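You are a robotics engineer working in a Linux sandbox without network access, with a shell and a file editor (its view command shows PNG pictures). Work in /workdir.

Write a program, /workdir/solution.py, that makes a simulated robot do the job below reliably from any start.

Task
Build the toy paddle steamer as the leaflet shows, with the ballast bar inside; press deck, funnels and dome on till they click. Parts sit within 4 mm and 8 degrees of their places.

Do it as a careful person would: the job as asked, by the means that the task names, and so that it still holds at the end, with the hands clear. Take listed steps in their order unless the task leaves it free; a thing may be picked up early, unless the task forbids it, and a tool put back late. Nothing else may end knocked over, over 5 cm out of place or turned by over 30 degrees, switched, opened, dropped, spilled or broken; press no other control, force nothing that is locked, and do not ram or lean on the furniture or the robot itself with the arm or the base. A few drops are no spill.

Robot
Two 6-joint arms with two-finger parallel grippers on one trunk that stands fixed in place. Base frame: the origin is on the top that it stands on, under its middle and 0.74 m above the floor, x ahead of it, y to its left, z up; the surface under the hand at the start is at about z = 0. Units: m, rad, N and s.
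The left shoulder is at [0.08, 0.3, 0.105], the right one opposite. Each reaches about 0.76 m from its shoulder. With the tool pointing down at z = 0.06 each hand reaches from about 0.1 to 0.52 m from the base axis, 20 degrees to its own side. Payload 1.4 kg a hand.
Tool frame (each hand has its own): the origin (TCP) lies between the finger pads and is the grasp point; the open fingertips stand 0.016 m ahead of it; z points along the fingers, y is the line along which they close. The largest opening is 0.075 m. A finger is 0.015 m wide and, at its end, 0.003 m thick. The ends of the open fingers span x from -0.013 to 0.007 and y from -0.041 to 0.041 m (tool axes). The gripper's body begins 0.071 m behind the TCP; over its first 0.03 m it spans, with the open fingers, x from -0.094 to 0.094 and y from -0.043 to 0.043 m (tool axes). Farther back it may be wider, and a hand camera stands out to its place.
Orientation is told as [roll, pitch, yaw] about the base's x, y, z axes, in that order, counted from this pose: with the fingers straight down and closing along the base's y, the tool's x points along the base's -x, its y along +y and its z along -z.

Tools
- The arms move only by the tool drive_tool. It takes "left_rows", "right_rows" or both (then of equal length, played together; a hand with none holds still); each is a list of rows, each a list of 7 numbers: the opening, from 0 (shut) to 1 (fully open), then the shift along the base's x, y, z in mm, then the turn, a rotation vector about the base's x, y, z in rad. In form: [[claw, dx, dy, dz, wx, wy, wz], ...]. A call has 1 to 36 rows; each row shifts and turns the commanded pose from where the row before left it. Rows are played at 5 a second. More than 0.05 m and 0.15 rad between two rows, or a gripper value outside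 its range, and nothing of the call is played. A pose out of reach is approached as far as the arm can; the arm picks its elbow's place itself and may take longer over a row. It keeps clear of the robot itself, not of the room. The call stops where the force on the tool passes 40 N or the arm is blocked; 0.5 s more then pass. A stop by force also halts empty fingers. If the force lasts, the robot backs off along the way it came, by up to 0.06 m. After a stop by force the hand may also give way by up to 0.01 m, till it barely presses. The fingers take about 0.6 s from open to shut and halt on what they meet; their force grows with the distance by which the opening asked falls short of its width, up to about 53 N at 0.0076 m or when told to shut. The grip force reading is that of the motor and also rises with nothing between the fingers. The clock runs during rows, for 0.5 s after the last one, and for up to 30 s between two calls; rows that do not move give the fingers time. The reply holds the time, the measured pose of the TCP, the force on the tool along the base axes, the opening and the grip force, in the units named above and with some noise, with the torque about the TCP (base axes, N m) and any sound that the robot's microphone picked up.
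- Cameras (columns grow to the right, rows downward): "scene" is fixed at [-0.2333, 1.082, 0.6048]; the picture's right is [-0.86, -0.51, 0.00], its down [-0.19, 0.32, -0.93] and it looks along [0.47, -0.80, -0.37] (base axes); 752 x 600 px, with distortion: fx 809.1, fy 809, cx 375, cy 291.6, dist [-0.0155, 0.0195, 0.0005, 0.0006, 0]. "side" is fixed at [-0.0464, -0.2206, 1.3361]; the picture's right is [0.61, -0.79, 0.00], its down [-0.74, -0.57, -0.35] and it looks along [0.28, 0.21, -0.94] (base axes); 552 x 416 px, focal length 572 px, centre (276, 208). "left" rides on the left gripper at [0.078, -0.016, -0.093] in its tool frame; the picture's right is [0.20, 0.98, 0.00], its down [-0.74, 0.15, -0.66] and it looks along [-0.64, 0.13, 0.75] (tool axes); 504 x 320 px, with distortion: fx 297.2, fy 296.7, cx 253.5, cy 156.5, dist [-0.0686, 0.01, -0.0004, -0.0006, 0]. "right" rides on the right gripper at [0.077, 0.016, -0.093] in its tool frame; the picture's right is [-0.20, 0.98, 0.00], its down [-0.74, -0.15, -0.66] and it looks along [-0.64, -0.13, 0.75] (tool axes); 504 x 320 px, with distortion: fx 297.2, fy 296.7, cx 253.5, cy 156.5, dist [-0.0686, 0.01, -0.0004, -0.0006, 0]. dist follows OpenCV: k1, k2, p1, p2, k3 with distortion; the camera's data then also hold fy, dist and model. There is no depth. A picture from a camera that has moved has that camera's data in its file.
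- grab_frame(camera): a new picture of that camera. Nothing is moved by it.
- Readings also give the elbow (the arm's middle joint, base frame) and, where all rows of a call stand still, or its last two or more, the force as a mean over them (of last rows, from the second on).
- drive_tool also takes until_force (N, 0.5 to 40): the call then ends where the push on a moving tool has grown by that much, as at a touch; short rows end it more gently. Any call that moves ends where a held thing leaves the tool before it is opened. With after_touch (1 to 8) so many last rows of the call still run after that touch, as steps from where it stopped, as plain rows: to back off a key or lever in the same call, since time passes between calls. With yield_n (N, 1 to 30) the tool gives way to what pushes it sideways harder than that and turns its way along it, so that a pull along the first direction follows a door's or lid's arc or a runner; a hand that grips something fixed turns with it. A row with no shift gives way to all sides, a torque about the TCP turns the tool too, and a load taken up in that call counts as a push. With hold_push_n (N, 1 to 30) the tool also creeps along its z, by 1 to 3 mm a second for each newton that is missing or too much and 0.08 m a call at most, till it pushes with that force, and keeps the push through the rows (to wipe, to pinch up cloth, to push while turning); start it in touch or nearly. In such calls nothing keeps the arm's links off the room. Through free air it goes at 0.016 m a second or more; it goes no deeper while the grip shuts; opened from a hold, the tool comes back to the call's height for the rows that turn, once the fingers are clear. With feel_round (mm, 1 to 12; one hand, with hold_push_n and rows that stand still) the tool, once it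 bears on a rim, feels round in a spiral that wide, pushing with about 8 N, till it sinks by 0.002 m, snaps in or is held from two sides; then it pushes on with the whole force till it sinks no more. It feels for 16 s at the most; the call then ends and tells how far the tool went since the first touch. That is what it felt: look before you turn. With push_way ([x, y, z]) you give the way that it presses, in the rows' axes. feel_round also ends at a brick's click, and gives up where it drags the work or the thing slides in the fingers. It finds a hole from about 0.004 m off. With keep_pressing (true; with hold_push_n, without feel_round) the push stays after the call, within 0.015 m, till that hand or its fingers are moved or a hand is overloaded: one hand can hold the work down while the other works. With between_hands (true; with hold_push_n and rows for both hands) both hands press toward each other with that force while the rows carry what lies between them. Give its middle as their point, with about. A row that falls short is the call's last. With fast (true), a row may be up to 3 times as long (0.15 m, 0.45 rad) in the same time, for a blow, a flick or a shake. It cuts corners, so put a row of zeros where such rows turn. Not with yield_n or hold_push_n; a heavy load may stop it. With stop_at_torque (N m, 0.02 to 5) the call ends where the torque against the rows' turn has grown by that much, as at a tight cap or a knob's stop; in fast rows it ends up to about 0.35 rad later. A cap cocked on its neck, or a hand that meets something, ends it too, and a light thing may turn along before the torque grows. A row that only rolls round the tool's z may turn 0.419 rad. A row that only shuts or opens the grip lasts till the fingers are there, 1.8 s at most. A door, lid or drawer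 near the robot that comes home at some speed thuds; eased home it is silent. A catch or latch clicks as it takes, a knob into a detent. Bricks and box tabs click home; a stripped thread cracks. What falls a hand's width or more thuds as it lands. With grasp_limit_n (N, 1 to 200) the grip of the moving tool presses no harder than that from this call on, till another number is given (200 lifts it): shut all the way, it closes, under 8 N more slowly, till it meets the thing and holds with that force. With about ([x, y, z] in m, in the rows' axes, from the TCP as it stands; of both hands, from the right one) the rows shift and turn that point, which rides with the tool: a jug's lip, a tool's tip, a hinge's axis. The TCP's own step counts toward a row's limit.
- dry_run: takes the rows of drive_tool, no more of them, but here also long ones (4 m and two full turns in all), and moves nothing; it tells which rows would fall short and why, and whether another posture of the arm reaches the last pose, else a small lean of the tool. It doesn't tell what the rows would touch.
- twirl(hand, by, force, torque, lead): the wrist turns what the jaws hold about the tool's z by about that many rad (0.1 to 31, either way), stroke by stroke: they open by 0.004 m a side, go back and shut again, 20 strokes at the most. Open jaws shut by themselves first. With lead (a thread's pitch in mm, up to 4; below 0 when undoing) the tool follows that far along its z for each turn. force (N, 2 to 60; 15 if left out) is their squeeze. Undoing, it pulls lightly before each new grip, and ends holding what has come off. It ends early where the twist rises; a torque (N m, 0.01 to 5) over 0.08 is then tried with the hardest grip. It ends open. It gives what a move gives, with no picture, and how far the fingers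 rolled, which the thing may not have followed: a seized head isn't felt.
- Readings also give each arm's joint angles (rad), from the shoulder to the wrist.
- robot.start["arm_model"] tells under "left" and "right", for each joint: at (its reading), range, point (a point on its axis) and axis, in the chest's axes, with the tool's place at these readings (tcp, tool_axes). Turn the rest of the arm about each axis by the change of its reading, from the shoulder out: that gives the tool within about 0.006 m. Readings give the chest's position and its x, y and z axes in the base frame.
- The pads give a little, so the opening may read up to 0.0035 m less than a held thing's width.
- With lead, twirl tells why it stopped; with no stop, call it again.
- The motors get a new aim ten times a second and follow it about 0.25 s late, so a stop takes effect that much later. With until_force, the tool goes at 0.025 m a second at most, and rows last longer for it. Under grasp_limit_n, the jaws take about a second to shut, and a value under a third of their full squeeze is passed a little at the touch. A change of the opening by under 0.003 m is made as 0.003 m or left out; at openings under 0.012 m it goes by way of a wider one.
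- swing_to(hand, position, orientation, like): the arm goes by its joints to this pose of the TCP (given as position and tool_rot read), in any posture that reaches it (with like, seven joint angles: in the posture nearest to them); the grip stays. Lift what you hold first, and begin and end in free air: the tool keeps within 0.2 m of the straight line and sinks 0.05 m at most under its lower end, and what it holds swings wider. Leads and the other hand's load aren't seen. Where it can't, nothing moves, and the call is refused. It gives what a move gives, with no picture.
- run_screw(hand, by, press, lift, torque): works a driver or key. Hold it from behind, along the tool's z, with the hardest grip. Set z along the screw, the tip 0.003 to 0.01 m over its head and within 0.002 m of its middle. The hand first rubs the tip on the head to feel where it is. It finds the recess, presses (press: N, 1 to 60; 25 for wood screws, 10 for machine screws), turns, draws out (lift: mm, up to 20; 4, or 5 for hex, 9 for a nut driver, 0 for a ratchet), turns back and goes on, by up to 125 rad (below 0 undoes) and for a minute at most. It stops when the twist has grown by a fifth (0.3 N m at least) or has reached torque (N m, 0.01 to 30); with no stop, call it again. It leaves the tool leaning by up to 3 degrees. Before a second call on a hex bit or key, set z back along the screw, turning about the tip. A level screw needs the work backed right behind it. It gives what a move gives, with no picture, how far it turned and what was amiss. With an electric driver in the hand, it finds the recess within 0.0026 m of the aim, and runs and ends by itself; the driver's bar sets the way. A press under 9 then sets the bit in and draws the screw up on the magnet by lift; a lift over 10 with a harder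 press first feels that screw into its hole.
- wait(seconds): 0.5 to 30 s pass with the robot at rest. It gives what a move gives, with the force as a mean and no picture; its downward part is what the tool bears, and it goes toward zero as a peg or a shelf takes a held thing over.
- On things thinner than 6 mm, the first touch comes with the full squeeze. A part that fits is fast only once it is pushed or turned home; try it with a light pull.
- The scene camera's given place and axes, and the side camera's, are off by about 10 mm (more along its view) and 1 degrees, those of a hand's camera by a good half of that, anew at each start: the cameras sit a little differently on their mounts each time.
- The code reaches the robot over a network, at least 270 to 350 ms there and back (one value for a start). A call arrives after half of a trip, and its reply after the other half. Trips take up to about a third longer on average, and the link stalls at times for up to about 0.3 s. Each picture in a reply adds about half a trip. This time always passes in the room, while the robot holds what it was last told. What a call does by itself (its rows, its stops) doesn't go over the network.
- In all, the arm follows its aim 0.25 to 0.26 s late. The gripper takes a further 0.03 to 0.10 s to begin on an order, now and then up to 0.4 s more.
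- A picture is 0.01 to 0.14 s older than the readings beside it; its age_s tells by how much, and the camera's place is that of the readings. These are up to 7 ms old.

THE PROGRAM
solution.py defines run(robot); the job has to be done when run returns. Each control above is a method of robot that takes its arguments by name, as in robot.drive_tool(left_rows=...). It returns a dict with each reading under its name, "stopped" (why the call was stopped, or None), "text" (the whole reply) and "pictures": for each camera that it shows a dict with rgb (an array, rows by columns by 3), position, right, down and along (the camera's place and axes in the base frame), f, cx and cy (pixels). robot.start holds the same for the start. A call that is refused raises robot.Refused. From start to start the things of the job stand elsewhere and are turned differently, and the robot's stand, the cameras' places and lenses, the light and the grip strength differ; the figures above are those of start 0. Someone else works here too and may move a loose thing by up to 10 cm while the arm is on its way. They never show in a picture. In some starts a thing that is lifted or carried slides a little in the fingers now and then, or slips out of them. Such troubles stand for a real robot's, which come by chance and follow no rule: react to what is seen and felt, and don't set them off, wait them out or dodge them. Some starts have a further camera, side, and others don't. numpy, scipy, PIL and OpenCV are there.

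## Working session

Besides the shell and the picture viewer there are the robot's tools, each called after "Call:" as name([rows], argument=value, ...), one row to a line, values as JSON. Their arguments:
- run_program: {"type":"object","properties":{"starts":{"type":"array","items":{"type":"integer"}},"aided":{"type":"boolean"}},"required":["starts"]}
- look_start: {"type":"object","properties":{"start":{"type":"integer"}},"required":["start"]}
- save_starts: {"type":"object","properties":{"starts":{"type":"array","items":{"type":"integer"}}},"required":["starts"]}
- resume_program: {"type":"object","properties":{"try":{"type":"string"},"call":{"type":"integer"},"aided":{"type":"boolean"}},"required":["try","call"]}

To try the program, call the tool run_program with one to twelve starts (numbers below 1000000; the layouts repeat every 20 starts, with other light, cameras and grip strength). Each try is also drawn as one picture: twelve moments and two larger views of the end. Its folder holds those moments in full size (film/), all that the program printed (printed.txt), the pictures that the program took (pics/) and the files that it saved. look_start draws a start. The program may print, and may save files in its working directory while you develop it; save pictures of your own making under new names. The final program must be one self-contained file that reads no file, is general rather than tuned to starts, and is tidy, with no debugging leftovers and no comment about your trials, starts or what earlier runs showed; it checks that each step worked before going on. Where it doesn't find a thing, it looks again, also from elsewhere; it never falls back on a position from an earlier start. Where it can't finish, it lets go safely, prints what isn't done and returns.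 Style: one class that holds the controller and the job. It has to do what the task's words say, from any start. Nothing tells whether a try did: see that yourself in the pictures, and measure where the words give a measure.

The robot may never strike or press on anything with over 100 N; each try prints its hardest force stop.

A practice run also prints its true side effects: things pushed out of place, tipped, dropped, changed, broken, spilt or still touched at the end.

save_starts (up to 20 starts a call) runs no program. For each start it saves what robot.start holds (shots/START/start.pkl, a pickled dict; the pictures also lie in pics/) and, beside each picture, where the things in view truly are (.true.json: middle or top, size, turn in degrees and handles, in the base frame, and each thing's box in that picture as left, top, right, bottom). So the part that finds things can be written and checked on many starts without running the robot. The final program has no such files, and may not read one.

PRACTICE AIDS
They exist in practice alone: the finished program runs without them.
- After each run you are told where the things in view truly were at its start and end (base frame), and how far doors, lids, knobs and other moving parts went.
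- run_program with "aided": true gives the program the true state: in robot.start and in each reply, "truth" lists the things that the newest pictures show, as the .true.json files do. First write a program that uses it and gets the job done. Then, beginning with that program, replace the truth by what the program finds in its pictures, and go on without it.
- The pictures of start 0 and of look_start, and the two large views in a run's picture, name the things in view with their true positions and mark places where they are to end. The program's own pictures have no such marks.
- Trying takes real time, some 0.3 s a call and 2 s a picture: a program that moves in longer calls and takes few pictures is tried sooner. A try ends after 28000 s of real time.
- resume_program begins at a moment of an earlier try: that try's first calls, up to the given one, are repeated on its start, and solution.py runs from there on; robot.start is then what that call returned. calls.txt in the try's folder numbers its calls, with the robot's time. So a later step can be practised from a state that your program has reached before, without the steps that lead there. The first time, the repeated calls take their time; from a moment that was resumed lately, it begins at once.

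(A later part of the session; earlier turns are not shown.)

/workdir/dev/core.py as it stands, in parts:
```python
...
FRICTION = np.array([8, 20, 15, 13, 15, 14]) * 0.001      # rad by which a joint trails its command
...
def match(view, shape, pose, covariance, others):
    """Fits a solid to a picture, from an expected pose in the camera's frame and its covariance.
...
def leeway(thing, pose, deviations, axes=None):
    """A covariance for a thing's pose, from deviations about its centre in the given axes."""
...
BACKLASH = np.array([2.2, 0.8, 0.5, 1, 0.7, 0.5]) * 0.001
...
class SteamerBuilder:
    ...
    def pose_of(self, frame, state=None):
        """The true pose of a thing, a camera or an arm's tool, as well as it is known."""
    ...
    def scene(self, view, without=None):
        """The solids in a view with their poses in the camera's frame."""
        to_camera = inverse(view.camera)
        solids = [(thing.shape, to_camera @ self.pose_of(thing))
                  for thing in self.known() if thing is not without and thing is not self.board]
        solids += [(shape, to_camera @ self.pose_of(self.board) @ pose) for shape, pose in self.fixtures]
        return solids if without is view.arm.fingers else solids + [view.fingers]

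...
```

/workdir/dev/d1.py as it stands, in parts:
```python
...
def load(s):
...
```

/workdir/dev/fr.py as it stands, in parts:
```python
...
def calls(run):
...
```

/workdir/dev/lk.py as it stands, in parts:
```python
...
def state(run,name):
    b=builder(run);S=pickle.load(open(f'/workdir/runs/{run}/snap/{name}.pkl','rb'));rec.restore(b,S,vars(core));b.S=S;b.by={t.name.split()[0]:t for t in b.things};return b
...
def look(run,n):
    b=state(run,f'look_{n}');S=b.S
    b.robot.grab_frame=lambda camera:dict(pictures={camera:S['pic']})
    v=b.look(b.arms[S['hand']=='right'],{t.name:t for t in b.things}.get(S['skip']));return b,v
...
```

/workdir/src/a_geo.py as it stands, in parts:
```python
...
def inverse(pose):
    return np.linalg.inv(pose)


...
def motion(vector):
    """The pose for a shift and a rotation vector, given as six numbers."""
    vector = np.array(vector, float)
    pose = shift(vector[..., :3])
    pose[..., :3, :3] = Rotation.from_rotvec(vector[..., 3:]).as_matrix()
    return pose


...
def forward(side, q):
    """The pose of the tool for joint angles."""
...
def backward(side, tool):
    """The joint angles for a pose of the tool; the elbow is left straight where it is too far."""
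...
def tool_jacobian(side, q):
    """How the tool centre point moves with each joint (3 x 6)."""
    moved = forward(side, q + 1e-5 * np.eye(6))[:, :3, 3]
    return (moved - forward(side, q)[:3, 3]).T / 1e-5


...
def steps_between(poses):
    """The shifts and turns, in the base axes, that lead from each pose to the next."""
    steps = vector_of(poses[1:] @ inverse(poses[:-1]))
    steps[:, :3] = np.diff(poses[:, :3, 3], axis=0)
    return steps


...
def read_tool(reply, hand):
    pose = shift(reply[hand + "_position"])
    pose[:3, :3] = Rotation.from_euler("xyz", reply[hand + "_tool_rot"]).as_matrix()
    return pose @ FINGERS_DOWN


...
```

View /workdir/v/a.png

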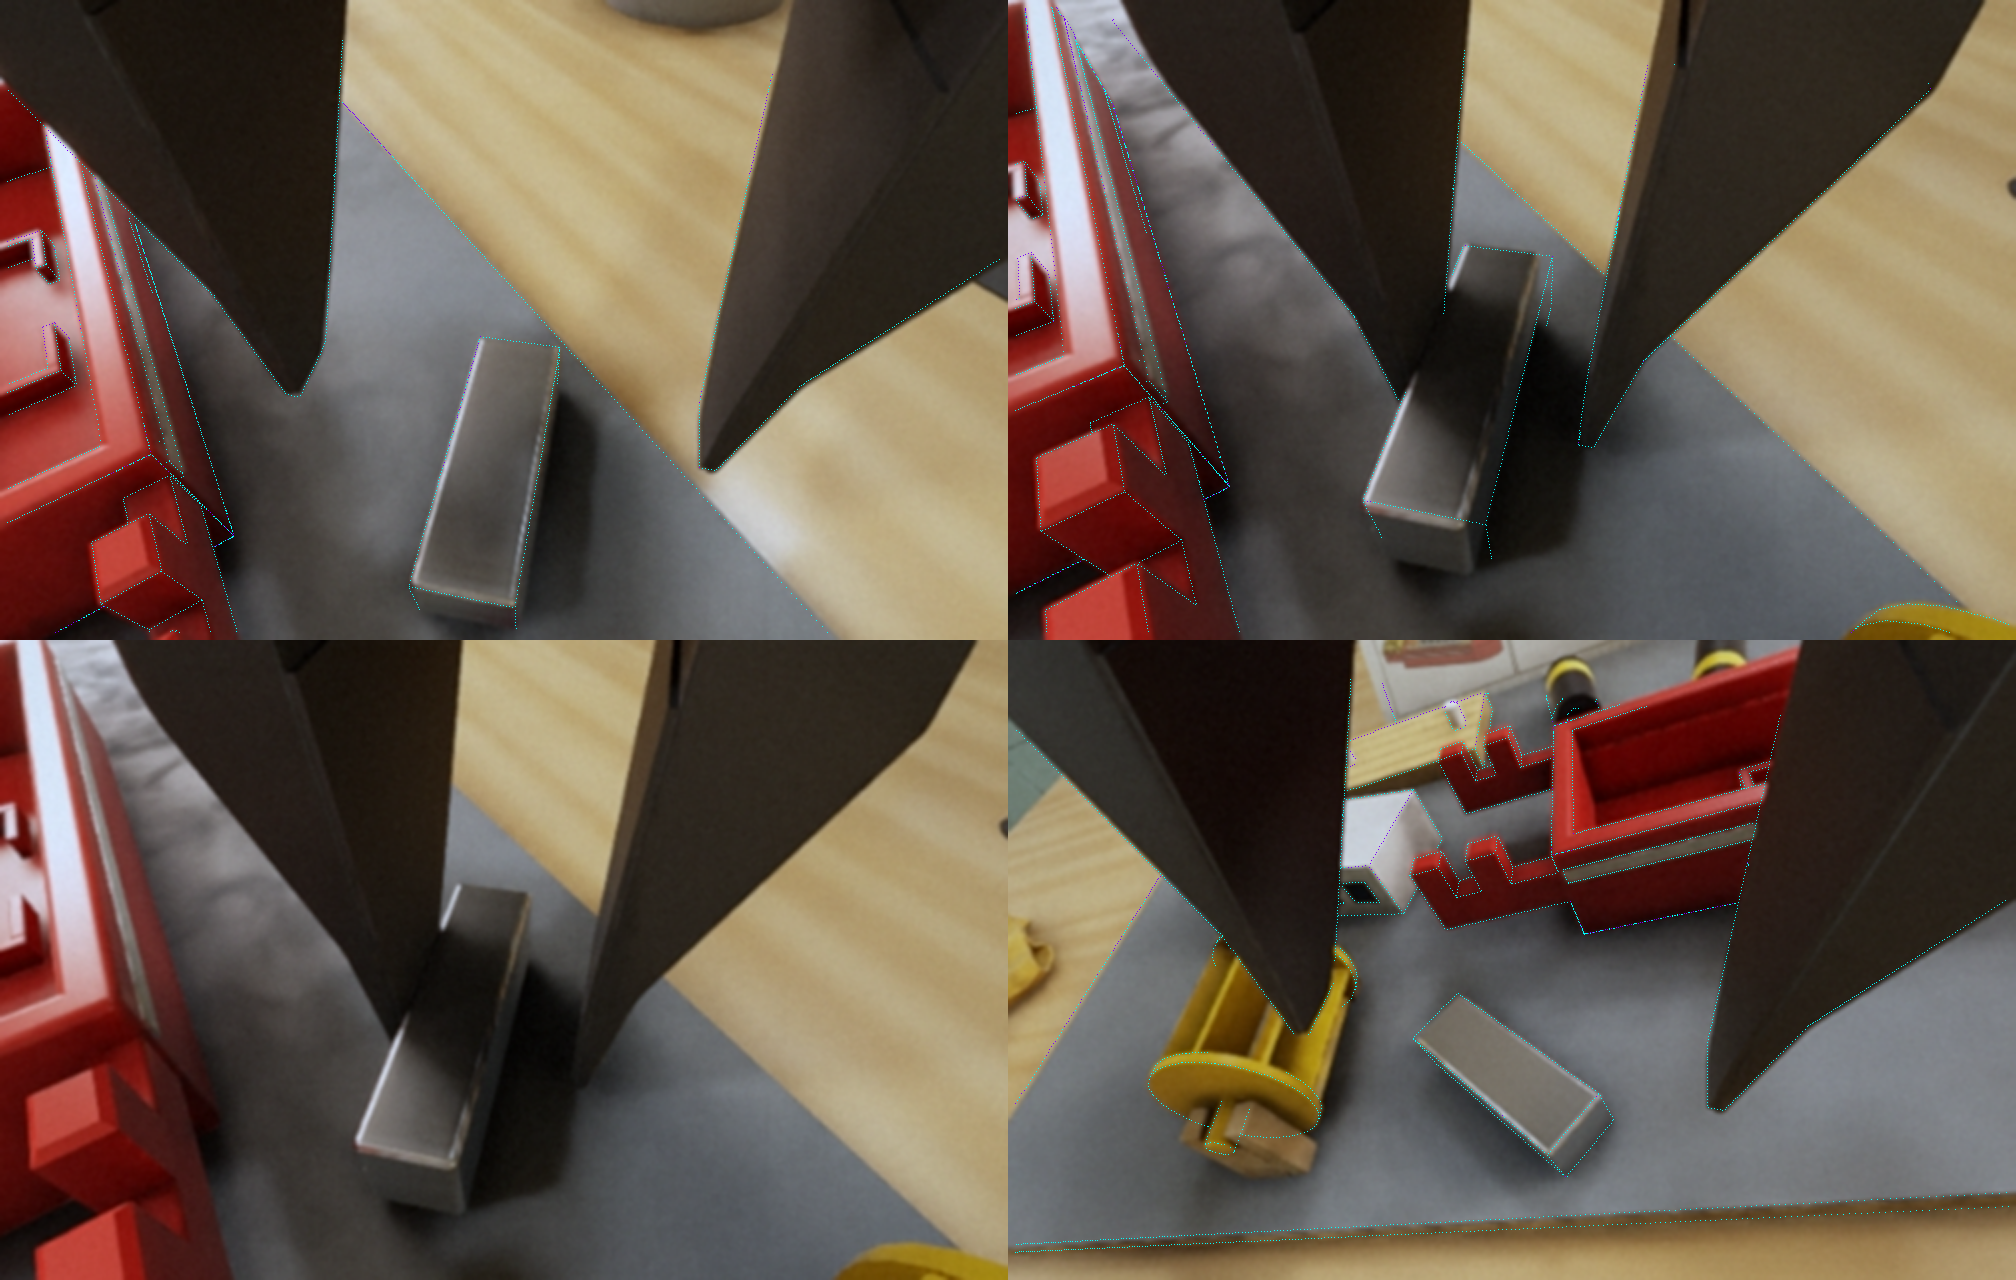

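```bash
cd /workdir/dev && export OMP_NUM_THREADS=1 && cat fr.py && python3 fr.py 011_start0 56 68; python3 fr.py 011_start26 66 100
```

```text
import pickle,sys
from core import *
np.set_printoptions(precision=1,suppress=True,linewidth=200)
def calls(run):
    C=pickle.load(open(f'/workdir/runs/{run}/calls.pkl','rb'))
    import json
    cmd={};q={}
    for n,name,kw,r in C:
        if name=='grab_frame':continue
        for h,s in SIDES.items():
            if h not in cmd:
                S=pickle.load(open(sorted(__import__('glob').glob(f'/workdir/runs/{run}/snap/mount_*.pkl'),key=lambda f:int(f.split('_')[-1][:-4]))[0],'rb'))
                n0=min(int(f.split('_')[-1][:-4]) for f in __import__('glob').glob(f'/workdir/runs/{run}/snap/mount_*.pkl'))
                a=S['arms'][h=='right'];cmd[h]=forward(s,a['command']);q[h]=a['q']
            if n<=n0:continue
            qn=backward(s,read_tool(r,h))
            if name=='swing_to' and kw['hand']==h:cmd[h]=read_tool({h+'_position':kw['position'],h+'_tool_rot':kw['orientation']},h)
            if h+'_rows' in kw:
                path=[backward(s,cmd[h])]
                for row in kw[h+'_rows']:
                    p=cmd[h][:3,3]+np.array(row[1:4])/1000;cmd[h]=motion([0,0,0,*row[4:]])@cmd[h];cmd[h][:3,3]=p;path.append(backward(s,cmd[h]))
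                yield n,h,np.array(path),q[h],qn,r
            q[h]=qn
if __name__=='__main__':
    for n,h,path,q0,q1,r in calls(sys.argv[1]):
        if int(sys.argv[2])<=n<=int(sys.argv[3]):print(n,h[0],'%2d'%(len(path)-1),'moved',' '.join('%6.1f'%x for x in (q1-q0)*1000),'| lead',' '.join('%6.1f'%x for x in (path[-1]-q1)*1000))
57 l 19 moved  -15.4 -439.0  432.0 -319.3 -230.5 -2224.1 | lead   -9.4  -13.6   15.6  -13.9  -18.5  -18.9
59 l  4 moved  -17.7   35.2  -11.9   11.7  -18.6  -17.9 | lead   -8.3   16.2  -24.4   15.2  -14.4  -10.7
60 l  6 moved   10.3   36.0   65.2 -131.3    1.7   10.3 | lead   -1.0   13.1   11.9   17.1   13.9    8.4
62 l  8 moved    5.7   61.3  -32.1    9.9  -14.1   -3.5 | lead    7.4   15.0  -23.3   14.8  -13.9   11.8
63 l  6 moved    1.1   -9.4   -3.1   -0.5    0.0    1.4 | lead    6.4  -15.7  -24.5   14.5  -13.9   10.6
64 l  6 moved    2.0    6.8   -1.2   -1.7   -0.7    3.0 | lead    4.4   15.1  -25.8   17.9  -13.2    7.6
65 l  6 moved   -5.9    4.7   -5.2    3.5    0.0    0.0 | lead   -5.7   10.5  -22.8   16.5  -13.2    7.6
66 l  2 moved   -1.3   -1.4   -1.8    3.2   -2.1   -1.1 | lead   -4.4   11.9  -21.0   13.3  -11.1    8.7
67 l 10 moved   -2.0  -30.3  -76.1  115.5   -4.1   -1.9 | lead   -6.3  -20.8  -25.6   12.6   -7.0  -13.5
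68 l 16 moved   40.3  628.5 -697.5   77.5   17.5  789.6 | lead    3.6   11.0   10.3  -11.7   18.0   12.3
66 l  7 moved   44.2   81.3   67.8  -89.3    2.4 -169.2 | lead    6.8  -13.1    2.8   -3.8   11.8   -5.7
68 l  7 moved  -13.8   41.0  -25.8  -20.0    2.3   16.9 | lead   -6.4   14.9  -20.9   -6.0    9.5   11.3
69 l  6 moved    2.2   -1.1   -6.4    1.5   -2.2   -0.3 | lead    7.5  -25.6  -17.0   15.9   11.7   11.8
70 l  6 moved    0.1    1.7   -2.3    2.2    1.2    0.3 | lead    7.3  -30.0  -14.7   15.4   16.6   11.4
71 l  6 moved    1.2   -1.2    9.8   -0.7    1.2    0.9 | lead    6.1  -32.5    6.0   15.9   14.5   10.5
72 l  6 moved   -0.7   -1.3   -2.9    2.3    0.3    4.2 | lead   -8.4  -34.0  -21.7   14.5   14.2    6.3
74 l  6 moved   -3.8   -4.1    8.6   -6.0    0.5   -2.8 | lead   -4.1  -42.6   11.3   -9.1   18.2    9.3
75 l  6 moved    2.1   -8.0    4.1   -7.3    1.3   -1.7 | lead    9.3  -40.4    9.0   -1.7   18.1   11.0
76 l  6 moved    2.7   -2.1   -0.2    5.6    3.8    1.1 | lead    7.2  -36.6  -21.1   15.4   13.8    9.7
78 l  6 moved    0.4   -3.4    5.6   -5.4  -10.6    1.7 | lead    6.8  -33.2  -27.2   20.0   -7.7    8.0
79 l  6 moved    0.3    2.8   -6.7    5.6    9.1   -0.2 | lead    8.4  -36.1  -23.4   16.5   15.7    8.4
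80 l  6 moved    0.4   -0.6   -2.2    3.1   -3.6    0.2 | lead    7.6  -35.4  -21.3   13.3   -9.5    8.0
81 l  6 moved   -0.3   -1.7   -2.0   -2.8    0.2   -1.8 | lead    8.1  -33.5   13.7  -10.1   18.3    9.9
82 l  6 moved    1.9    0.4    1.8    0.5    4.4    2.3 | lead    6.2  -33.9   14.0  -11.1   14.6    7.6
83 l 10 moved    5.9   18.1    6.4   -3.8    5.8    4.8 | lead    0.1   37.3    6.3   -6.4    8.9    2.7
84 l 10 moved   -0.2    3.3   -5.0    5.3    0.3    0.2 | lead    0.3   50.5   11.3  -11.7    8.5    2.5
85 l  5 moved  -10.0  -26.6    4.0   -7.4  -11.6   -7.8 | lead   -5.0  -40.7   10.2   -6.6   -7.8  -15.6
87 l  6 moved    1.2   15.0  -11.4    6.5    3.7   -2.9 | lead   -6.1   16.3  -24.6   15.2   14.4  -11.9
88 l  6 moved    0.5   -0.5    0.5  -11.8   -4.5   -0.5 | lead   -9.6   16.6  -24.2   -0.9   -7.6  -11.4
89 l  6 moved   -1.7    1.2   -2.0    4.0    3.9    0.7 | lead   -8.7   15.2  -21.4   21.2   14.2  -12.0
90 l  6 moved   -2.1    2.7    0.0   13.4    1.3   -4.8 | lead   -6.5   12.9   13.8   11.0   13.0   -7.2
91 l  6 moved    3.8   -0.3    3.1   -7.8   -4.3    9.2 | lead    6.3  -43.8   10.2   -5.4   -6.9    9.2
93 l  6 moved   -0.1   -7.8    6.1   -3.3   -0.0   -1.5 | lead   10.2  -41.5   12.2   -6.2   17.8   10.7
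94 l  6 moved    1.3   -2.8   12.6   -5.6   -0.4   -0.4 | lead   10.5  -37.1    0.1   -0.5   19.6   11.2
95 l  6 moved    2.7   -1.4  -18.6    6.8    1.7    2.8 | lead    8.6  -35.5  -18.9   12.6   19.6    8.3
96 l  6 moved   -1.3    0.5    9.1   -2.7    5.7    0.4 | lead   -8.5  -36.2    9.1   -5.6   14.8    7.7
97 l  6 moved   -0.6   -1.3    3.2   -4.6   -6.3    0.9 | lead   -7.8  -34.7  -28.7   -0.9   -5.7    6.8
99 l  6 moved   -3.2    4.2  -10.6    8.6   -0.0    3.9 | lead   -8.7   19.1  -28.6   15.0   -5.7    3.1
100 l  6 moved   -1.2    1.0   -5.1    0.1   -2.6   -4.6 | lead   -7.3   17.2  -25.6   15.6   -3.1  -15.6
```

```bash
cd /workdir/dev && export OMP_NUM_THREADS=1 && cat > fr4.py <<'E'
from fr import *
run,lo,hi=sys.argv[1],int(sys.argv[2]),int(sys.argv[3])
for n,h,path,q0,q1,r in calls(run):
    if lo<=n<=hi:
        t=[t for t in r['truth'] if t['name']=='ballast bar'][0]
        print(n,'moved',' '.join('%6.1f'%x for x in (q1-q0)*1000),'| lead',' '.join('%6.1f'%x for x in (path[-1]-q1)*1000),'| true-read',(np.array(t['centre'])-r[h+'_position'])*1000)
print(q1, tool_jacobian(1,q1)*1000)
E
python3 fr4.py 011_start26 99 135
```

```text
99 moved   -3.2    4.2  -10.6    8.6   -0.0    3.9 | lead   -8.7   19.1  -28.6   15.0   -5.7    3.1 | true-read [-12.5 -21.8 -19.8]
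100 moved   -1.2    1.0   -5.1    0.1   -2.6   -4.6 | lead   -7.3   17.2  -25.6   15.6   -3.1  -15.6 | true-read [-12.4 -21.9 -19.3]
101 moved    2.3    0.3    8.7   -1.1    3.8   -8.0 | lead    7.8   16.8    3.7   17.4   15.2   -6.9 | true-read [-12.5 -22.2 -18.6]
102 moved   -2.4    1.2  -14.1    6.0   -0.1    6.0 | lead   -7.5   16.0  -20.2   12.7   15.3   11.3 | true-read [-13.1 -22.2 -19.2]
103 moved    3.4    1.4    4.6   -4.1    3.9    1.7 | lead    6.3   14.4    9.4   -5.4   11.4    9.5 | true-read [-12.4 -20.9 -18.7]
105 moved    1.0   -7.9   11.3   -5.5   -6.7   -1.3 | lead    9.5  -37.5    4.8    0.2   -2.9   10.7 | true-read [-14.6 -21.9 -17.9]
106 moved    8.0   15.0    1.9    5.1    4.0    6.8 | lead    0.5   41.2    3.4   -5.2   -6.9    4.0 | true-read [-12.1 -21.3 -19.6]
107 moved   -1.6   -0.0    0.4   -0.4    0.1   -0.6 | lead    2.1   57.7    2.9   -4.6   -4.9    4.5 | true-read [-12.6 -21.7 -19.5]
108 moved   -8.5  -22.7  -10.8   -5.7   -6.6   -5.6 | lead   -3.6  -36.8  -18.0    1.1    1.8  -16.1 | true-read [-15.4 -22.  -18.2]
110 moved   -1.2   11.0   10.9    8.3    8.2   -9.7 | lead   -9.5   15.6    4.6   13.3   14.9  -10.3 | true-read [-14.3 -22.2 -18.9]
111 moved   -1.7   -2.0    1.8   -2.5   -0.3    4.1 | lead   -8.5   17.8  -27.6   16.3   15.2   11.6 | true-read [-13.7 -21.4 -19.1]
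112 moved    0.0   -1.4    0.9   -2.3    0.2    0.8 | lead   -8.4   18.4  -29.8   17.7   15.0   10.7 | true-read [-12.9 -22.1 -19.3]
114 moved    4.6   -9.4   10.0   -5.9    1.4    4.2 | lead    6.4  -35.3    1.0   22.1   13.6    6.3 | true-read [-15.2 -22.6 -18.5]
115 moved   -0.5   -0.1  -13.8   12.8    1.1    3.4 | lead  -10.1  -35.5  -17.7   12.3   12.5    2.8 | true-read [-15.6 -22.5 -19. ]
116 moved   -1.9    0.9    1.9   -5.0   -0.2   -2.1 | lead   -8.8  -36.5   12.1   -7.2   12.7  -14.7 | true-read [-16.6 -22.4 -18. ]
117 moved   -2.8    0.1    4.3    2.5   -0.4   -2.3 | lead   -6.1  -36.4   11.4  -10.4   13.1  -11.4 | true-read [-15.5 -22.4 -18.3]
118 moved    4.9   -3.8   13.1   -9.4    0.3   -2.1 | lead    5.9  -32.8    0.1   -3.0   12.9   -9.2 | true-read [-15.7 -20.9 -17.6]
120 moved   -4.8   13.9  -19.6    8.9    2.2    2.5 | lead   -6.6   16.3  -23.0   13.7   10.7  -11.9 | true-read [-13.5 -21.6 -19.9]
121 moved    2.3    1.4   -1.9   -2.8   -1.9   -5.0 | lead    7.0   15.0  -21.1   -4.7   -5.3  -14.2 | true-read [-11.4 -20.  -18.5]
123 moved    5.0  -11.3   13.9   -5.4   -3.8   -7.3 | lead    8.8  -38.7    9.2   -7.4   -0.9   -6.9 | true-read [-14.8 -21.7 -17.5]
124 moved    1.1   -6.6    9.0   -7.6    2.6    5.8 | lead    8.8  -31.2    1.4   -0.2   16.0   15.5 | true-read [-15.5 -21.8 -17.8]
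125 moved    6.7    8.4   -9.6    9.6    3.3    7.4 | lead    2.5   13.7  -19.0   11.2   12.5   10.2 | true-read [-13.5 -21.7 -19.3]
126 moved   -5.9    0.1    6.6   -6.5   -0.5    4.1 | lead   -7.8   13.3    2.4   -1.3   -7.2    6.0 | true-read [-14.9 -22.2 -18.6]
127 moved   -0.0   12.6   -1.0    2.3   -3.0    1.0 | lead   -7.7   35.3    3.0   -3.4   -3.1    5.0 | true-read [-13.9 -21.7 -19.3]
128 moved    1.2    0.7   -0.6    1.5    1.1    1.4 | lead   -9.0   51.1    4.1   -5.2   -4.2    3.6 | true-read [-13.5 -21.7 -19.3]
129 moved   -7.7  -17.2   -2.6   -4.0   -6.2  -10.7 | lead   -0.8  -45.5    6.4   -0.6    2.0  -13.0 | true-read [-15.8 -22.  -18.5]
131 moved   -2.1   24.9  -36.2   23.8    9.9    2.2 | lead   -8.5   13.9  -19.4   13.0   14.9  -15.2 | true-read [-12.9 -21.7 -20.1]
133 moved    4.2   -5.8    8.9   -8.1    2.0   -6.1 | lead    5.7  -43.6   12.6   -0.7   12.9   -8.0 | true-read [-14.2 -21.8 -18.1]
134 moved   -0.8  -10.3   15.1    2.6   -0.2    6.8 | lead    6.2  -35.3    1.9   13.3   -7.8   10.8 | true-read [-13.9 -21.1 -19.2]
135 moved    4.9    0.2    0.3    1.6   -3.0    4.9 | lead    1.7   19.0  -27.3   11.6   -5.7    6.0 | true-read [-12.6 -21.  -19.1]
[ 0.9  0.7  1.1  1.4  1.6 -0.7] [[-291.9  -27.4 -142.6 -135.7  136.1  -43.9]
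 [-250.7   38.2  199.2  189.6   92.3    2.7]
 [   0.  -363.3 -188.7   63.3   33.7    2.1]]
```

```bash
cd /workdir/dev && export OMP_NUM_THREADS=1 && cat > fr5.py <<'E'
from fr import *
for run,lo in [('011_start26',68),('011_start23',70)]:
    A=[];Y=[];Q=[];M=[]
    for n,h,path,q0,q1,r in calls(run):
        if lo<=n and path[-1][1]-q1[1]<0.028:
            t=[t for t in r['truth'] if t['name']=='ballast bar'][0]
            A.append(np.clip((path[-1]-q1)/FRICTION,-1,1));Y.append((np.array(t['centre'])-r[h+'_position'])*1000);Q.append(q1);M.append(q1-q0)
    A,Y,Q,M=map(np.array,(A,Y,Q,M));Q=(Q-Q.mean(0))*100;M=M*100
    print(run,len(A),'sd',Y.std(0))
    np.set_printoptions(precision=2)
    for nm,F in [('lead',A),('q',Q),('moved',M),('both',np.c_[A,Q])]:
        F=np.c_[F,np.ones(len(F))];c=np.linalg.lstsq(F,Y,rcond=None)[0];print(nm,'res',(Y-F@c).std(0));print(c.T)
E
python3 fr5.py; python3 - <<'E'
import pickle
C=pickle.load(open('/workdir/runs/011_start26/calls.pkl','rb'))
for n,name,kw,r in C:
    if n in(118,121):print({k:v for k,v in r.items() if k!='truth' and not k.startswith('right')})
E
```

```text
011_start26 68 sd [1.1 0.6 0.6]
lead res [0.6  0.38 0.39]
[[  0.59   1.    -0.28   0.13  -0.32   0.15 -13.71]
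 [  0.47   0.18  -0.39  -0.5   -0.07   0.11 -21.53]
 [  0.25  -0.22  -0.01  -0.4    0.01  -0.17 -18.79]]
q res [0.86 0.53 0.44]
[[  1.     0.74  -0.13   0.19  -0.04  -0.19 -13.98]
 [  0.47   0.25  -0.    -0.23   0.11   0.04 -21.65]
 [  0.13  -0.49  -0.2   -0.4   -0.12  -0.39 -18.87]]
moved res [0.85 0.49 0.39]
[[  1.04   0.51  -0.27   0.1   -0.83  -0.2  -13.88]
 [  0.69   0.    -0.1   -0.29  -0.08   0.1  -21.65]
 [  0.38  -0.27  -0.02  -0.48   0.35  -0.17 -18.92]]
both res [0.35 0.36 0.27]
[[  0.7    0.94  -0.29   0.05  -0.42   0.05  -0.32   0.35  -0.22   0.02  -0.06   0.09 -13.65]
 [  0.5    0.11  -0.44  -0.54  -0.12   0.05  -0.23   0.22   0.07  -0.06   0.28   0.12 -21.51]
 [  0.18  -0.12   0.07  -0.27   0.05  -0.     0.06  -0.43  -0.16  -0.25  -0.09  -0.27 -18.83]]
011_start23 54 sd [0.98 0.8  0.4 ]
lead res [0.3  0.28 0.31]
[[  1.06   0.22   0.01  -0.12  -0.21  -0.    -1.32]
 [  0.81   0.12  -0.12  -0.29  -0.11  -0.03  -4.16]
 [ -0.02   0.29   0.16   0.14  -0.03  -0.1  -10.31]]
q res [0.8  0.63 0.37]
[[  0.45  -0.2    0.31   0.26  -0.16   0.13  -1.43]
 [  0.48  -0.06   0.3    0.24  -0.18   0.01  -4.03]
 [ -0.06   0.01  -0.1   -0.08   0.01   0.17 -10.52]]
moved res [0.75 0.62 0.34]
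[[  1.28   0.1   -0.16  -0.34  -0.43   0.17  -1.41]
 [  1.     0.07  -0.24  -0.41  -0.35   0.18  -4.03]
 [ -0.     0.1    0.25   0.29  -0.01  -0.28 -10.51]]
both res [0.26 0.25 0.27]
[[  1.1    0.21   0.05  -0.01  -0.26  -0.    -0.12   0.09   0.04  -0.01   0.09  -0.11  -1.2 ]
 [  0.74   0.05  -0.1   -0.27  -0.1    0.06   0.18   0.12   0.07   0.03  -0.06  -0.12  -4.15]
 [  0.04   0.44   0.13   0.1   -0.04  -0.22  -0.23  -0.24  -0.1   -0.05   0.08   0.12 -10.33]]
{'stopped': None, 't': 291.3, 'left_position': [0.3077, 0.0099, 0.0566], 'left_tool_rot': [-0.056, 0.122, -1.637], 'left_force': [4.7, -5.5, -1.6], 'left_mean force': [4.54, -5.88, -0.36], 'left_moment': [0.04, 0.1, 0.01], 'left_width': 0.0196, 'left_grasp_force': 29.8, 'left_joint angles': [0.951, 0.714, 0.0, 1.155, 1.4, 1.604, -0.681], 'left_elbow': [0.1719, 0.1429, 0.304], "left joints allow a turn about the tool's z of": [1.396, -2.793], 'chest position': [-0.0, 0.0001, 0.1047], 'chest axes': [[1.0, 0.0, 0.0], [0.0, 1.0, 0.0], [0.0, 0.0, 1.0]]}
{'stopped': None, 't': 296.5, 'left_position': [0.3104, 0.008, 0.0555], 'left_tool_rot': [-0.056, 0.122, -1.637], 'left_force': [-4.7, 7.6, -2.6], 'left_mean force': [-4.36, 7.07, -2.84], 'left_moment': [0.11, 0.03, 0.05], 'left_width': 0.0196, 'left_grasp_force': 29.6, 'left_joint angles': [0.949, 0.731, 0.0, 1.133, 1.408, 1.604, -0.682], 'left_elbow': [0.174, 0.14, 0.3021], "left joints allow a turn about the tool's z of": [1.222, -2.793], 'chest position': [-0.0, 0.0001, 0.1047], 'chest axes': [[1.0, 0.0, 0.0], [0.0, 1.0, 0.0], [0.0, 0.0, 1.0]]}
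```

```bash
cd /workdir/dev && export OMP_NUM_THREADS=1 && cat > fr6.py <<'E'
from lk import *
np.set_printoptions(precision=1,suppress=True,linewidth=200)
run=sys.argv[1];N=sorted(int(f.split('_')[-1][:-4]) for f in glob.glob(f'../runs/{run}/snap/look_*'));N=[n for n in N if n>=int(sys.argv[2])]
b=state(run,f'look_{N[-1]}');st=b.state.copy();H=b.pose_of(b.hull);arm=b.arms[b.S['hand']=='right'];print('backlash',(BACKLASH+st[arm.backlash])*1000)
for n in N:
    b,v=look(run,n);arm=v.arm
    T=inverse(v.camera)@b.pose_of(b.hull);f=match(v,b.hull.shape,T,leeway(b.hull,H,np.array([1,1,1,10,10,10])*.001),b.scene(v,b.hull))
    tool=H@inverse(f.pose)@inverse(arm.camera.local@motion(st[arm.camera.slot]))
    q=backward(arm.side,inverse(motion(st[arm.slot]))@tool)-st[arm.offset]-st[arm.play]
    pred=motion(st[arm.slot])@forward(arm.side,arm.q+st[arm.offset]+st[arm.play])
    print(n,' '.join('%6.1f'%x for x in (q-arm.q)*1000),'| lead',' '.join('%6.1f'%x for x in (arm.command-arm.q)*1000),'| tool',' '.join('%5.1f'%x for x in steps_between(np.array([pred,tool]))[0]*1000))
E
python3 fr6.py 011_start26 67;python3 fr6.py 011_start23 69
```

```text
backlash [ 1.9 -0.1  0.8  3.8 -0.8  0.8]
67   -0.6  -11.6   16.4   -8.3   -3.3   -3.0 | lead    6.5  -14.0    4.5   -2.4   10.5   -6.3 | tool  -1.0   1.1   0.6  -4.8   0.7  -2.4
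73    2.1   -2.9    6.5   -7.2    4.1   -0.5 | lead   -8.0  -35.2  -18.7   14.0   14.0    6.9 | tool   0.1  -0.4  -0.4  -0.6  -5.4  -2.6
77   -0.5   -4.0    6.4   -5.3    3.7    1.9 | lead    6.9  -34.1  -24.9   19.0   13.7    8.6 | tool   0.5   0.6   0.1  -0.3  -4.7   2.3
86    4.1   -3.4    3.4    0.6    4.5    2.8 | lead   -5.0  -41.5   12.0   -6.3   -7.9  -14.7 | tool  -1.3   0.0   0.7   3.0  -3.3  -1.3
92   -0.7   -1.7    0.9    0.2    5.4    1.8 | lead    6.7  -43.5   10.0   -4.3   -6.3    8.8 | tool   0.8   0.8   0.6   2.6  -4.7   2.5
98    3.3   -2.5    4.1   -0.1    6.1   -0.9 | lead   -7.9  -35.0  -27.3   -0.9   -6.5    6.8 | tool  -0.7   0.4   0.2   4.8  -4.1  -4.1
104   -4.4    1.2   -2.1    0.3   -0.4   -0.6 | lead    6.8   14.6    9.3   -3.9   12.0   10.6 | tool   1.6   0.8  -0.0  -0.7  -0.0   3.9
109    2.3   -0.9    0.8    3.5    1.8    1.3 | lead   -4.3  -36.8  -17.4    2.7    0.5  -16.6 | tool  -1.1   0.4   0.3   3.8   0.5  -1.0
113   -0.4   -1.7    3.1   -5.6    1.1   -2.2 | lead   -8.4   18.1  -30.1   19.0   14.8   11.0 | tool   0.8  -0.3  -0.1  -2.7  -3.3  -1.7
119    1.3   -6.2    7.6   -0.9    2.5    4.8 | lead    4.8  -31.5   -0.9   -0.7   12.0   -9.0 | tool  -1.1   1.0   0.8   1.8  -1.8   3.5
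122   -5.3    1.7   -1.7   -0.1    2.5    0.6 | lead    7.1   16.9  -22.3   -4.2   -5.7  -13.4 | tool   2.2   1.3  -0.2   1.3  -2.2   6.0
130    3.9   -3.9    4.6    0.4    2.5    2.6 | lead   -1.6  -43.5    4.1    2.5    0.6  -13.0 | tool  -1.6   0.1   0.6   2.3  -1.4  -1.2
132   -2.9    4.1   -6.0    0.3   -2.2   -1.9 | lead   -8.5   15.9  -22.7   16.1   14.0  -15.0 | tool   1.4  -0.4  -0.4  -2.6   0.8   1.0
138   -2.0    1.9   -2.3   -1.2   -0.4   -1.2 | lead   -6.4   14.9  -20.6   10.8   16.4   -9.1 | tool   1.1  -0.1  -0.3  -1.5  -0.7   0.8
147    2.9   -0.0   -0.4    2.3    2.0    2.0 | lead   -4.4  -41.0   11.8   -7.0   -3.2  -16.5 | tool  -1.0  -0.2   0.2   2.6  -0.5  -0.8
153    0.5   -2.2    1.0    3.4    1.6    2.4 | lead    6.7  -37.4    5.4    1.3   16.2   11.3 | tool  -0.6   0.8   0.8   2.7  -0.0   1.9
backlash [3.  1.1 0.5 1.2 0.9 0.7]
69   -8.6   -0.7    1.2   -4.8   -7.9   -7.5 | lead    2.5    9.8   13.4  -33.7   29.5  -10.4 | tool   2.0   0.9  -0.3  -2.6   4.9   0.3
75   -4.1    2.1   -1.1    2.5   -0.3   -1.4 | lead    6.9  -36.3  -18.2  -28.4   27.8  -10.1 | tool   1.1   1.3  -0.6   3.6   1.9   2.9
84   -4.9    1.3   -1.7    2.7   -2.6   -0.6 | lead   10.8  -32.2    9.2  -25.1   -5.7  -13.5 | tool   1.2   1.1  -0.3   1.3   3.2   3.6
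90    3.2    1.1    0.4    1.5    0.6   -0.1 | lead   -7.8  -33.3  -21.9  -26.1   24.7  -13.3 | tool  -1.2  -0.2  -0.6   3.0   1.0  -2.9
93    0.2   -2.0    6.2   -5.4   -1.8   -5.4 | lead   -9.1  -32.0  -20.0  -28.5   23.9  -12.4 | tool  -0.6   0.5  -0.9   1.3   0.8  -5.1
97    3.1    4.5   -3.0   -0.8    3.5   -0.8 | lead   -6.5  -36.0   10.2    7.9   -4.5   18.7 | tool  -0.1  -1.1  -0.6   2.7  -2.5  -2.4
103   -2.9    0.3    2.4   -1.3    2.5   -0.4 | lead    8.5  -33.6  -18.7  -26.3   -5.4  -13.4 | tool   1.0   1.4  -0.6   2.6  -1.4   3.5
106   -3.7    1.3   -1.3    2.1    1.0    0.8 | lead    9.5   10.8  -27.6    7.0   24.5   15.4 | tool   1.2   1.1  -0.2   1.8   0.2   4.8
115   -3.0    2.0   -0.6    0.9    1.1   -2.4 | lead    6.8  -32.7   13.6  -30.2   -7.2   15.9 | tool   1.1   1.0  -0.5   3.9   0.1   1.6
117    3.0   -0.4    0.4    0.7    2.2   -0.0 | lead  -12.3    9.0  -21.5    0.3  -11.7    8.9 | tool  -0.8  -0.3   0.1   1.7  -1.5  -2.2
119    2.3   -3.0    4.0   -3.4    1.5    0.3 | lead  -10.2    8.3  -20.9    0.8   -8.7  -12.2 | tool  -0.7  -0.2   0.2  -1.6  -2.4  -1.6
128    0.9   -3.2    7.1   -7.3   -0.3   -4.6 | lead   -5.3  -37.9   20.4  -35.7   -5.8  -12.9 | tool  -0.5   0.2  -0.5  -0.5  -1.5  -4.8
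133    3.4   -0.2    0.6    1.3    2.1    1.6 | lead   -6.8    7.9  -19.3    1.3   32.1   16.3 | tool  -1.1  -0.3  -0.1   1.6  -0.9  -1.4
```

```bash
cd /workdir/dev && export OMP_NUM_THREADS=1 && python3 - <<'E'
from fr import *
np.set_printoptions(precision=2)
C=pickle.load(open('/workdir/runs/011_start26/calls.pkl','rb'))
R=[r for n,name,kw,r in C if n>60 and name!='grab_frame']
Q=np.array([backward(-1,read_tool(r,'right')) for r in R]);J=np.array([r['right_joint angles'] for r in R])
print(Q.std(0)*1000,J.std(0)*1000,np.std([r['right_position'] for r in R],0)*1000,np.std([r['right_tool_rot'] for r in R],0)*1000)
print(np.std([r['chest position'] for r in R],0)*1000)
Q=np.array([backward(1,read_tool(r,'left')) for r in R]);J=np.delete(np.array([r['left_joint angles'] for r in R]),2,1)
print((Q-J).mean(0)*1000,(Q-J).std(0)*1000)
for n,name,kw,r in C:
    if 66<=n<=86 and name!='grab_frame':print(n,np.delete(r['left_joint angles'],2)*1000,backward(1,read_tool(r,'left'))*1000)
print([ (k,v) for k,v in [r for n,name,kw,r in C if name=='grab_frame'][-1].items() if k!='truth'])
E
```

```text
[0.15 0.27 0.56 0.3  0.43 0.79] [0.   0.   0.   0.   0.48 0.   0.  ] [0.05 0.   0.08] [0.   0.   0.79]
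[0. 0. 0.]
[-0.02 -0.24 -0.04  0.31  0.14 -0.15] [0.7  1.18 1.7  1.27 0.74 0.81]
66 [ 960.  705. 1148. 1431. 1595. -696.] [ 959.89  704.71 1150.16 1432.07 1595.31 -696.55]
68 [ 946.  745. 1126. 1410. 1597. -679.] [ 946.12  745.72 1124.33 1412.12 1597.62 -679.7 ]
69 [ 948.  745. 1117. 1415. 1595. -681.] [ 948.35  744.67 1117.92 1413.67 1595.38 -680.02]
70 [ 948.  745. 1117. 1415. 1597. -679.] [ 948.49  746.37 1115.58 1415.86 1596.62 -679.71]
71 [ 949.  745. 1126. 1415. 1597. -679.] [ 949.7   745.21 1125.42 1415.14 1597.87 -678.83]
72 [ 949.  745. 1121. 1417. 1599. -675.] [ 949.03  743.89 1122.47 1417.48 1598.18 -674.66]
74 [ 946.  740. 1131. 1412. 1600. -677.] [ 945.26  739.83 1131.04 1411.51 1598.73 -677.5 ]
75 [ 948.  731. 1134. 1405. 1600. -679.] [ 947.35  731.81 1135.14 1404.16 1600.07 -679.24]
76 [ 949.  728. 1138. 1408. 1604. -677.] [ 950.09  729.71 1134.9  1409.77 1603.89 -678.1 ]
78 [ 949.  728. 1138. 1407. 1593. -677.] [ 950.45  726.33 1140.47 1404.41 1593.27 -676.41]
79 [ 951.  728. 1134. 1408. 1602. -677.] [ 950.73  729.12 1133.74 1410.02 1602.42 -676.65]
80 [ 951.  728. 1133. 1412. 1599. -677.] [ 951.09  728.57 1131.54 1413.11 1598.78 -676.4 ]
81 [ 951.  730. 1127. 1412. 1599. -677.] [ 950.77  726.9  1129.53 1410.34 1598.94 -678.18]
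82 [ 953.  730. 1129. 1412. 1604. -675.] [ 952.72  727.3  1131.33 1410.85 1603.38 -675.89]
83 [ 958.  744. 1140. 1405. 1609. -672.] [ 958.66  745.44 1137.71 1407.03 1609.18 -671.06]
84 [ 958.  749. 1133. 1412. 1611. -672.] [ 958.48  748.76 1132.67 1412.34 1609.5  -670.91]
85 [ 948.  723. 1134. 1407. 1597. -679.] [ 948.45  722.16 1136.68 1404.97 1597.88 -678.75]
[('stopped', None), ('taken', '')]
```

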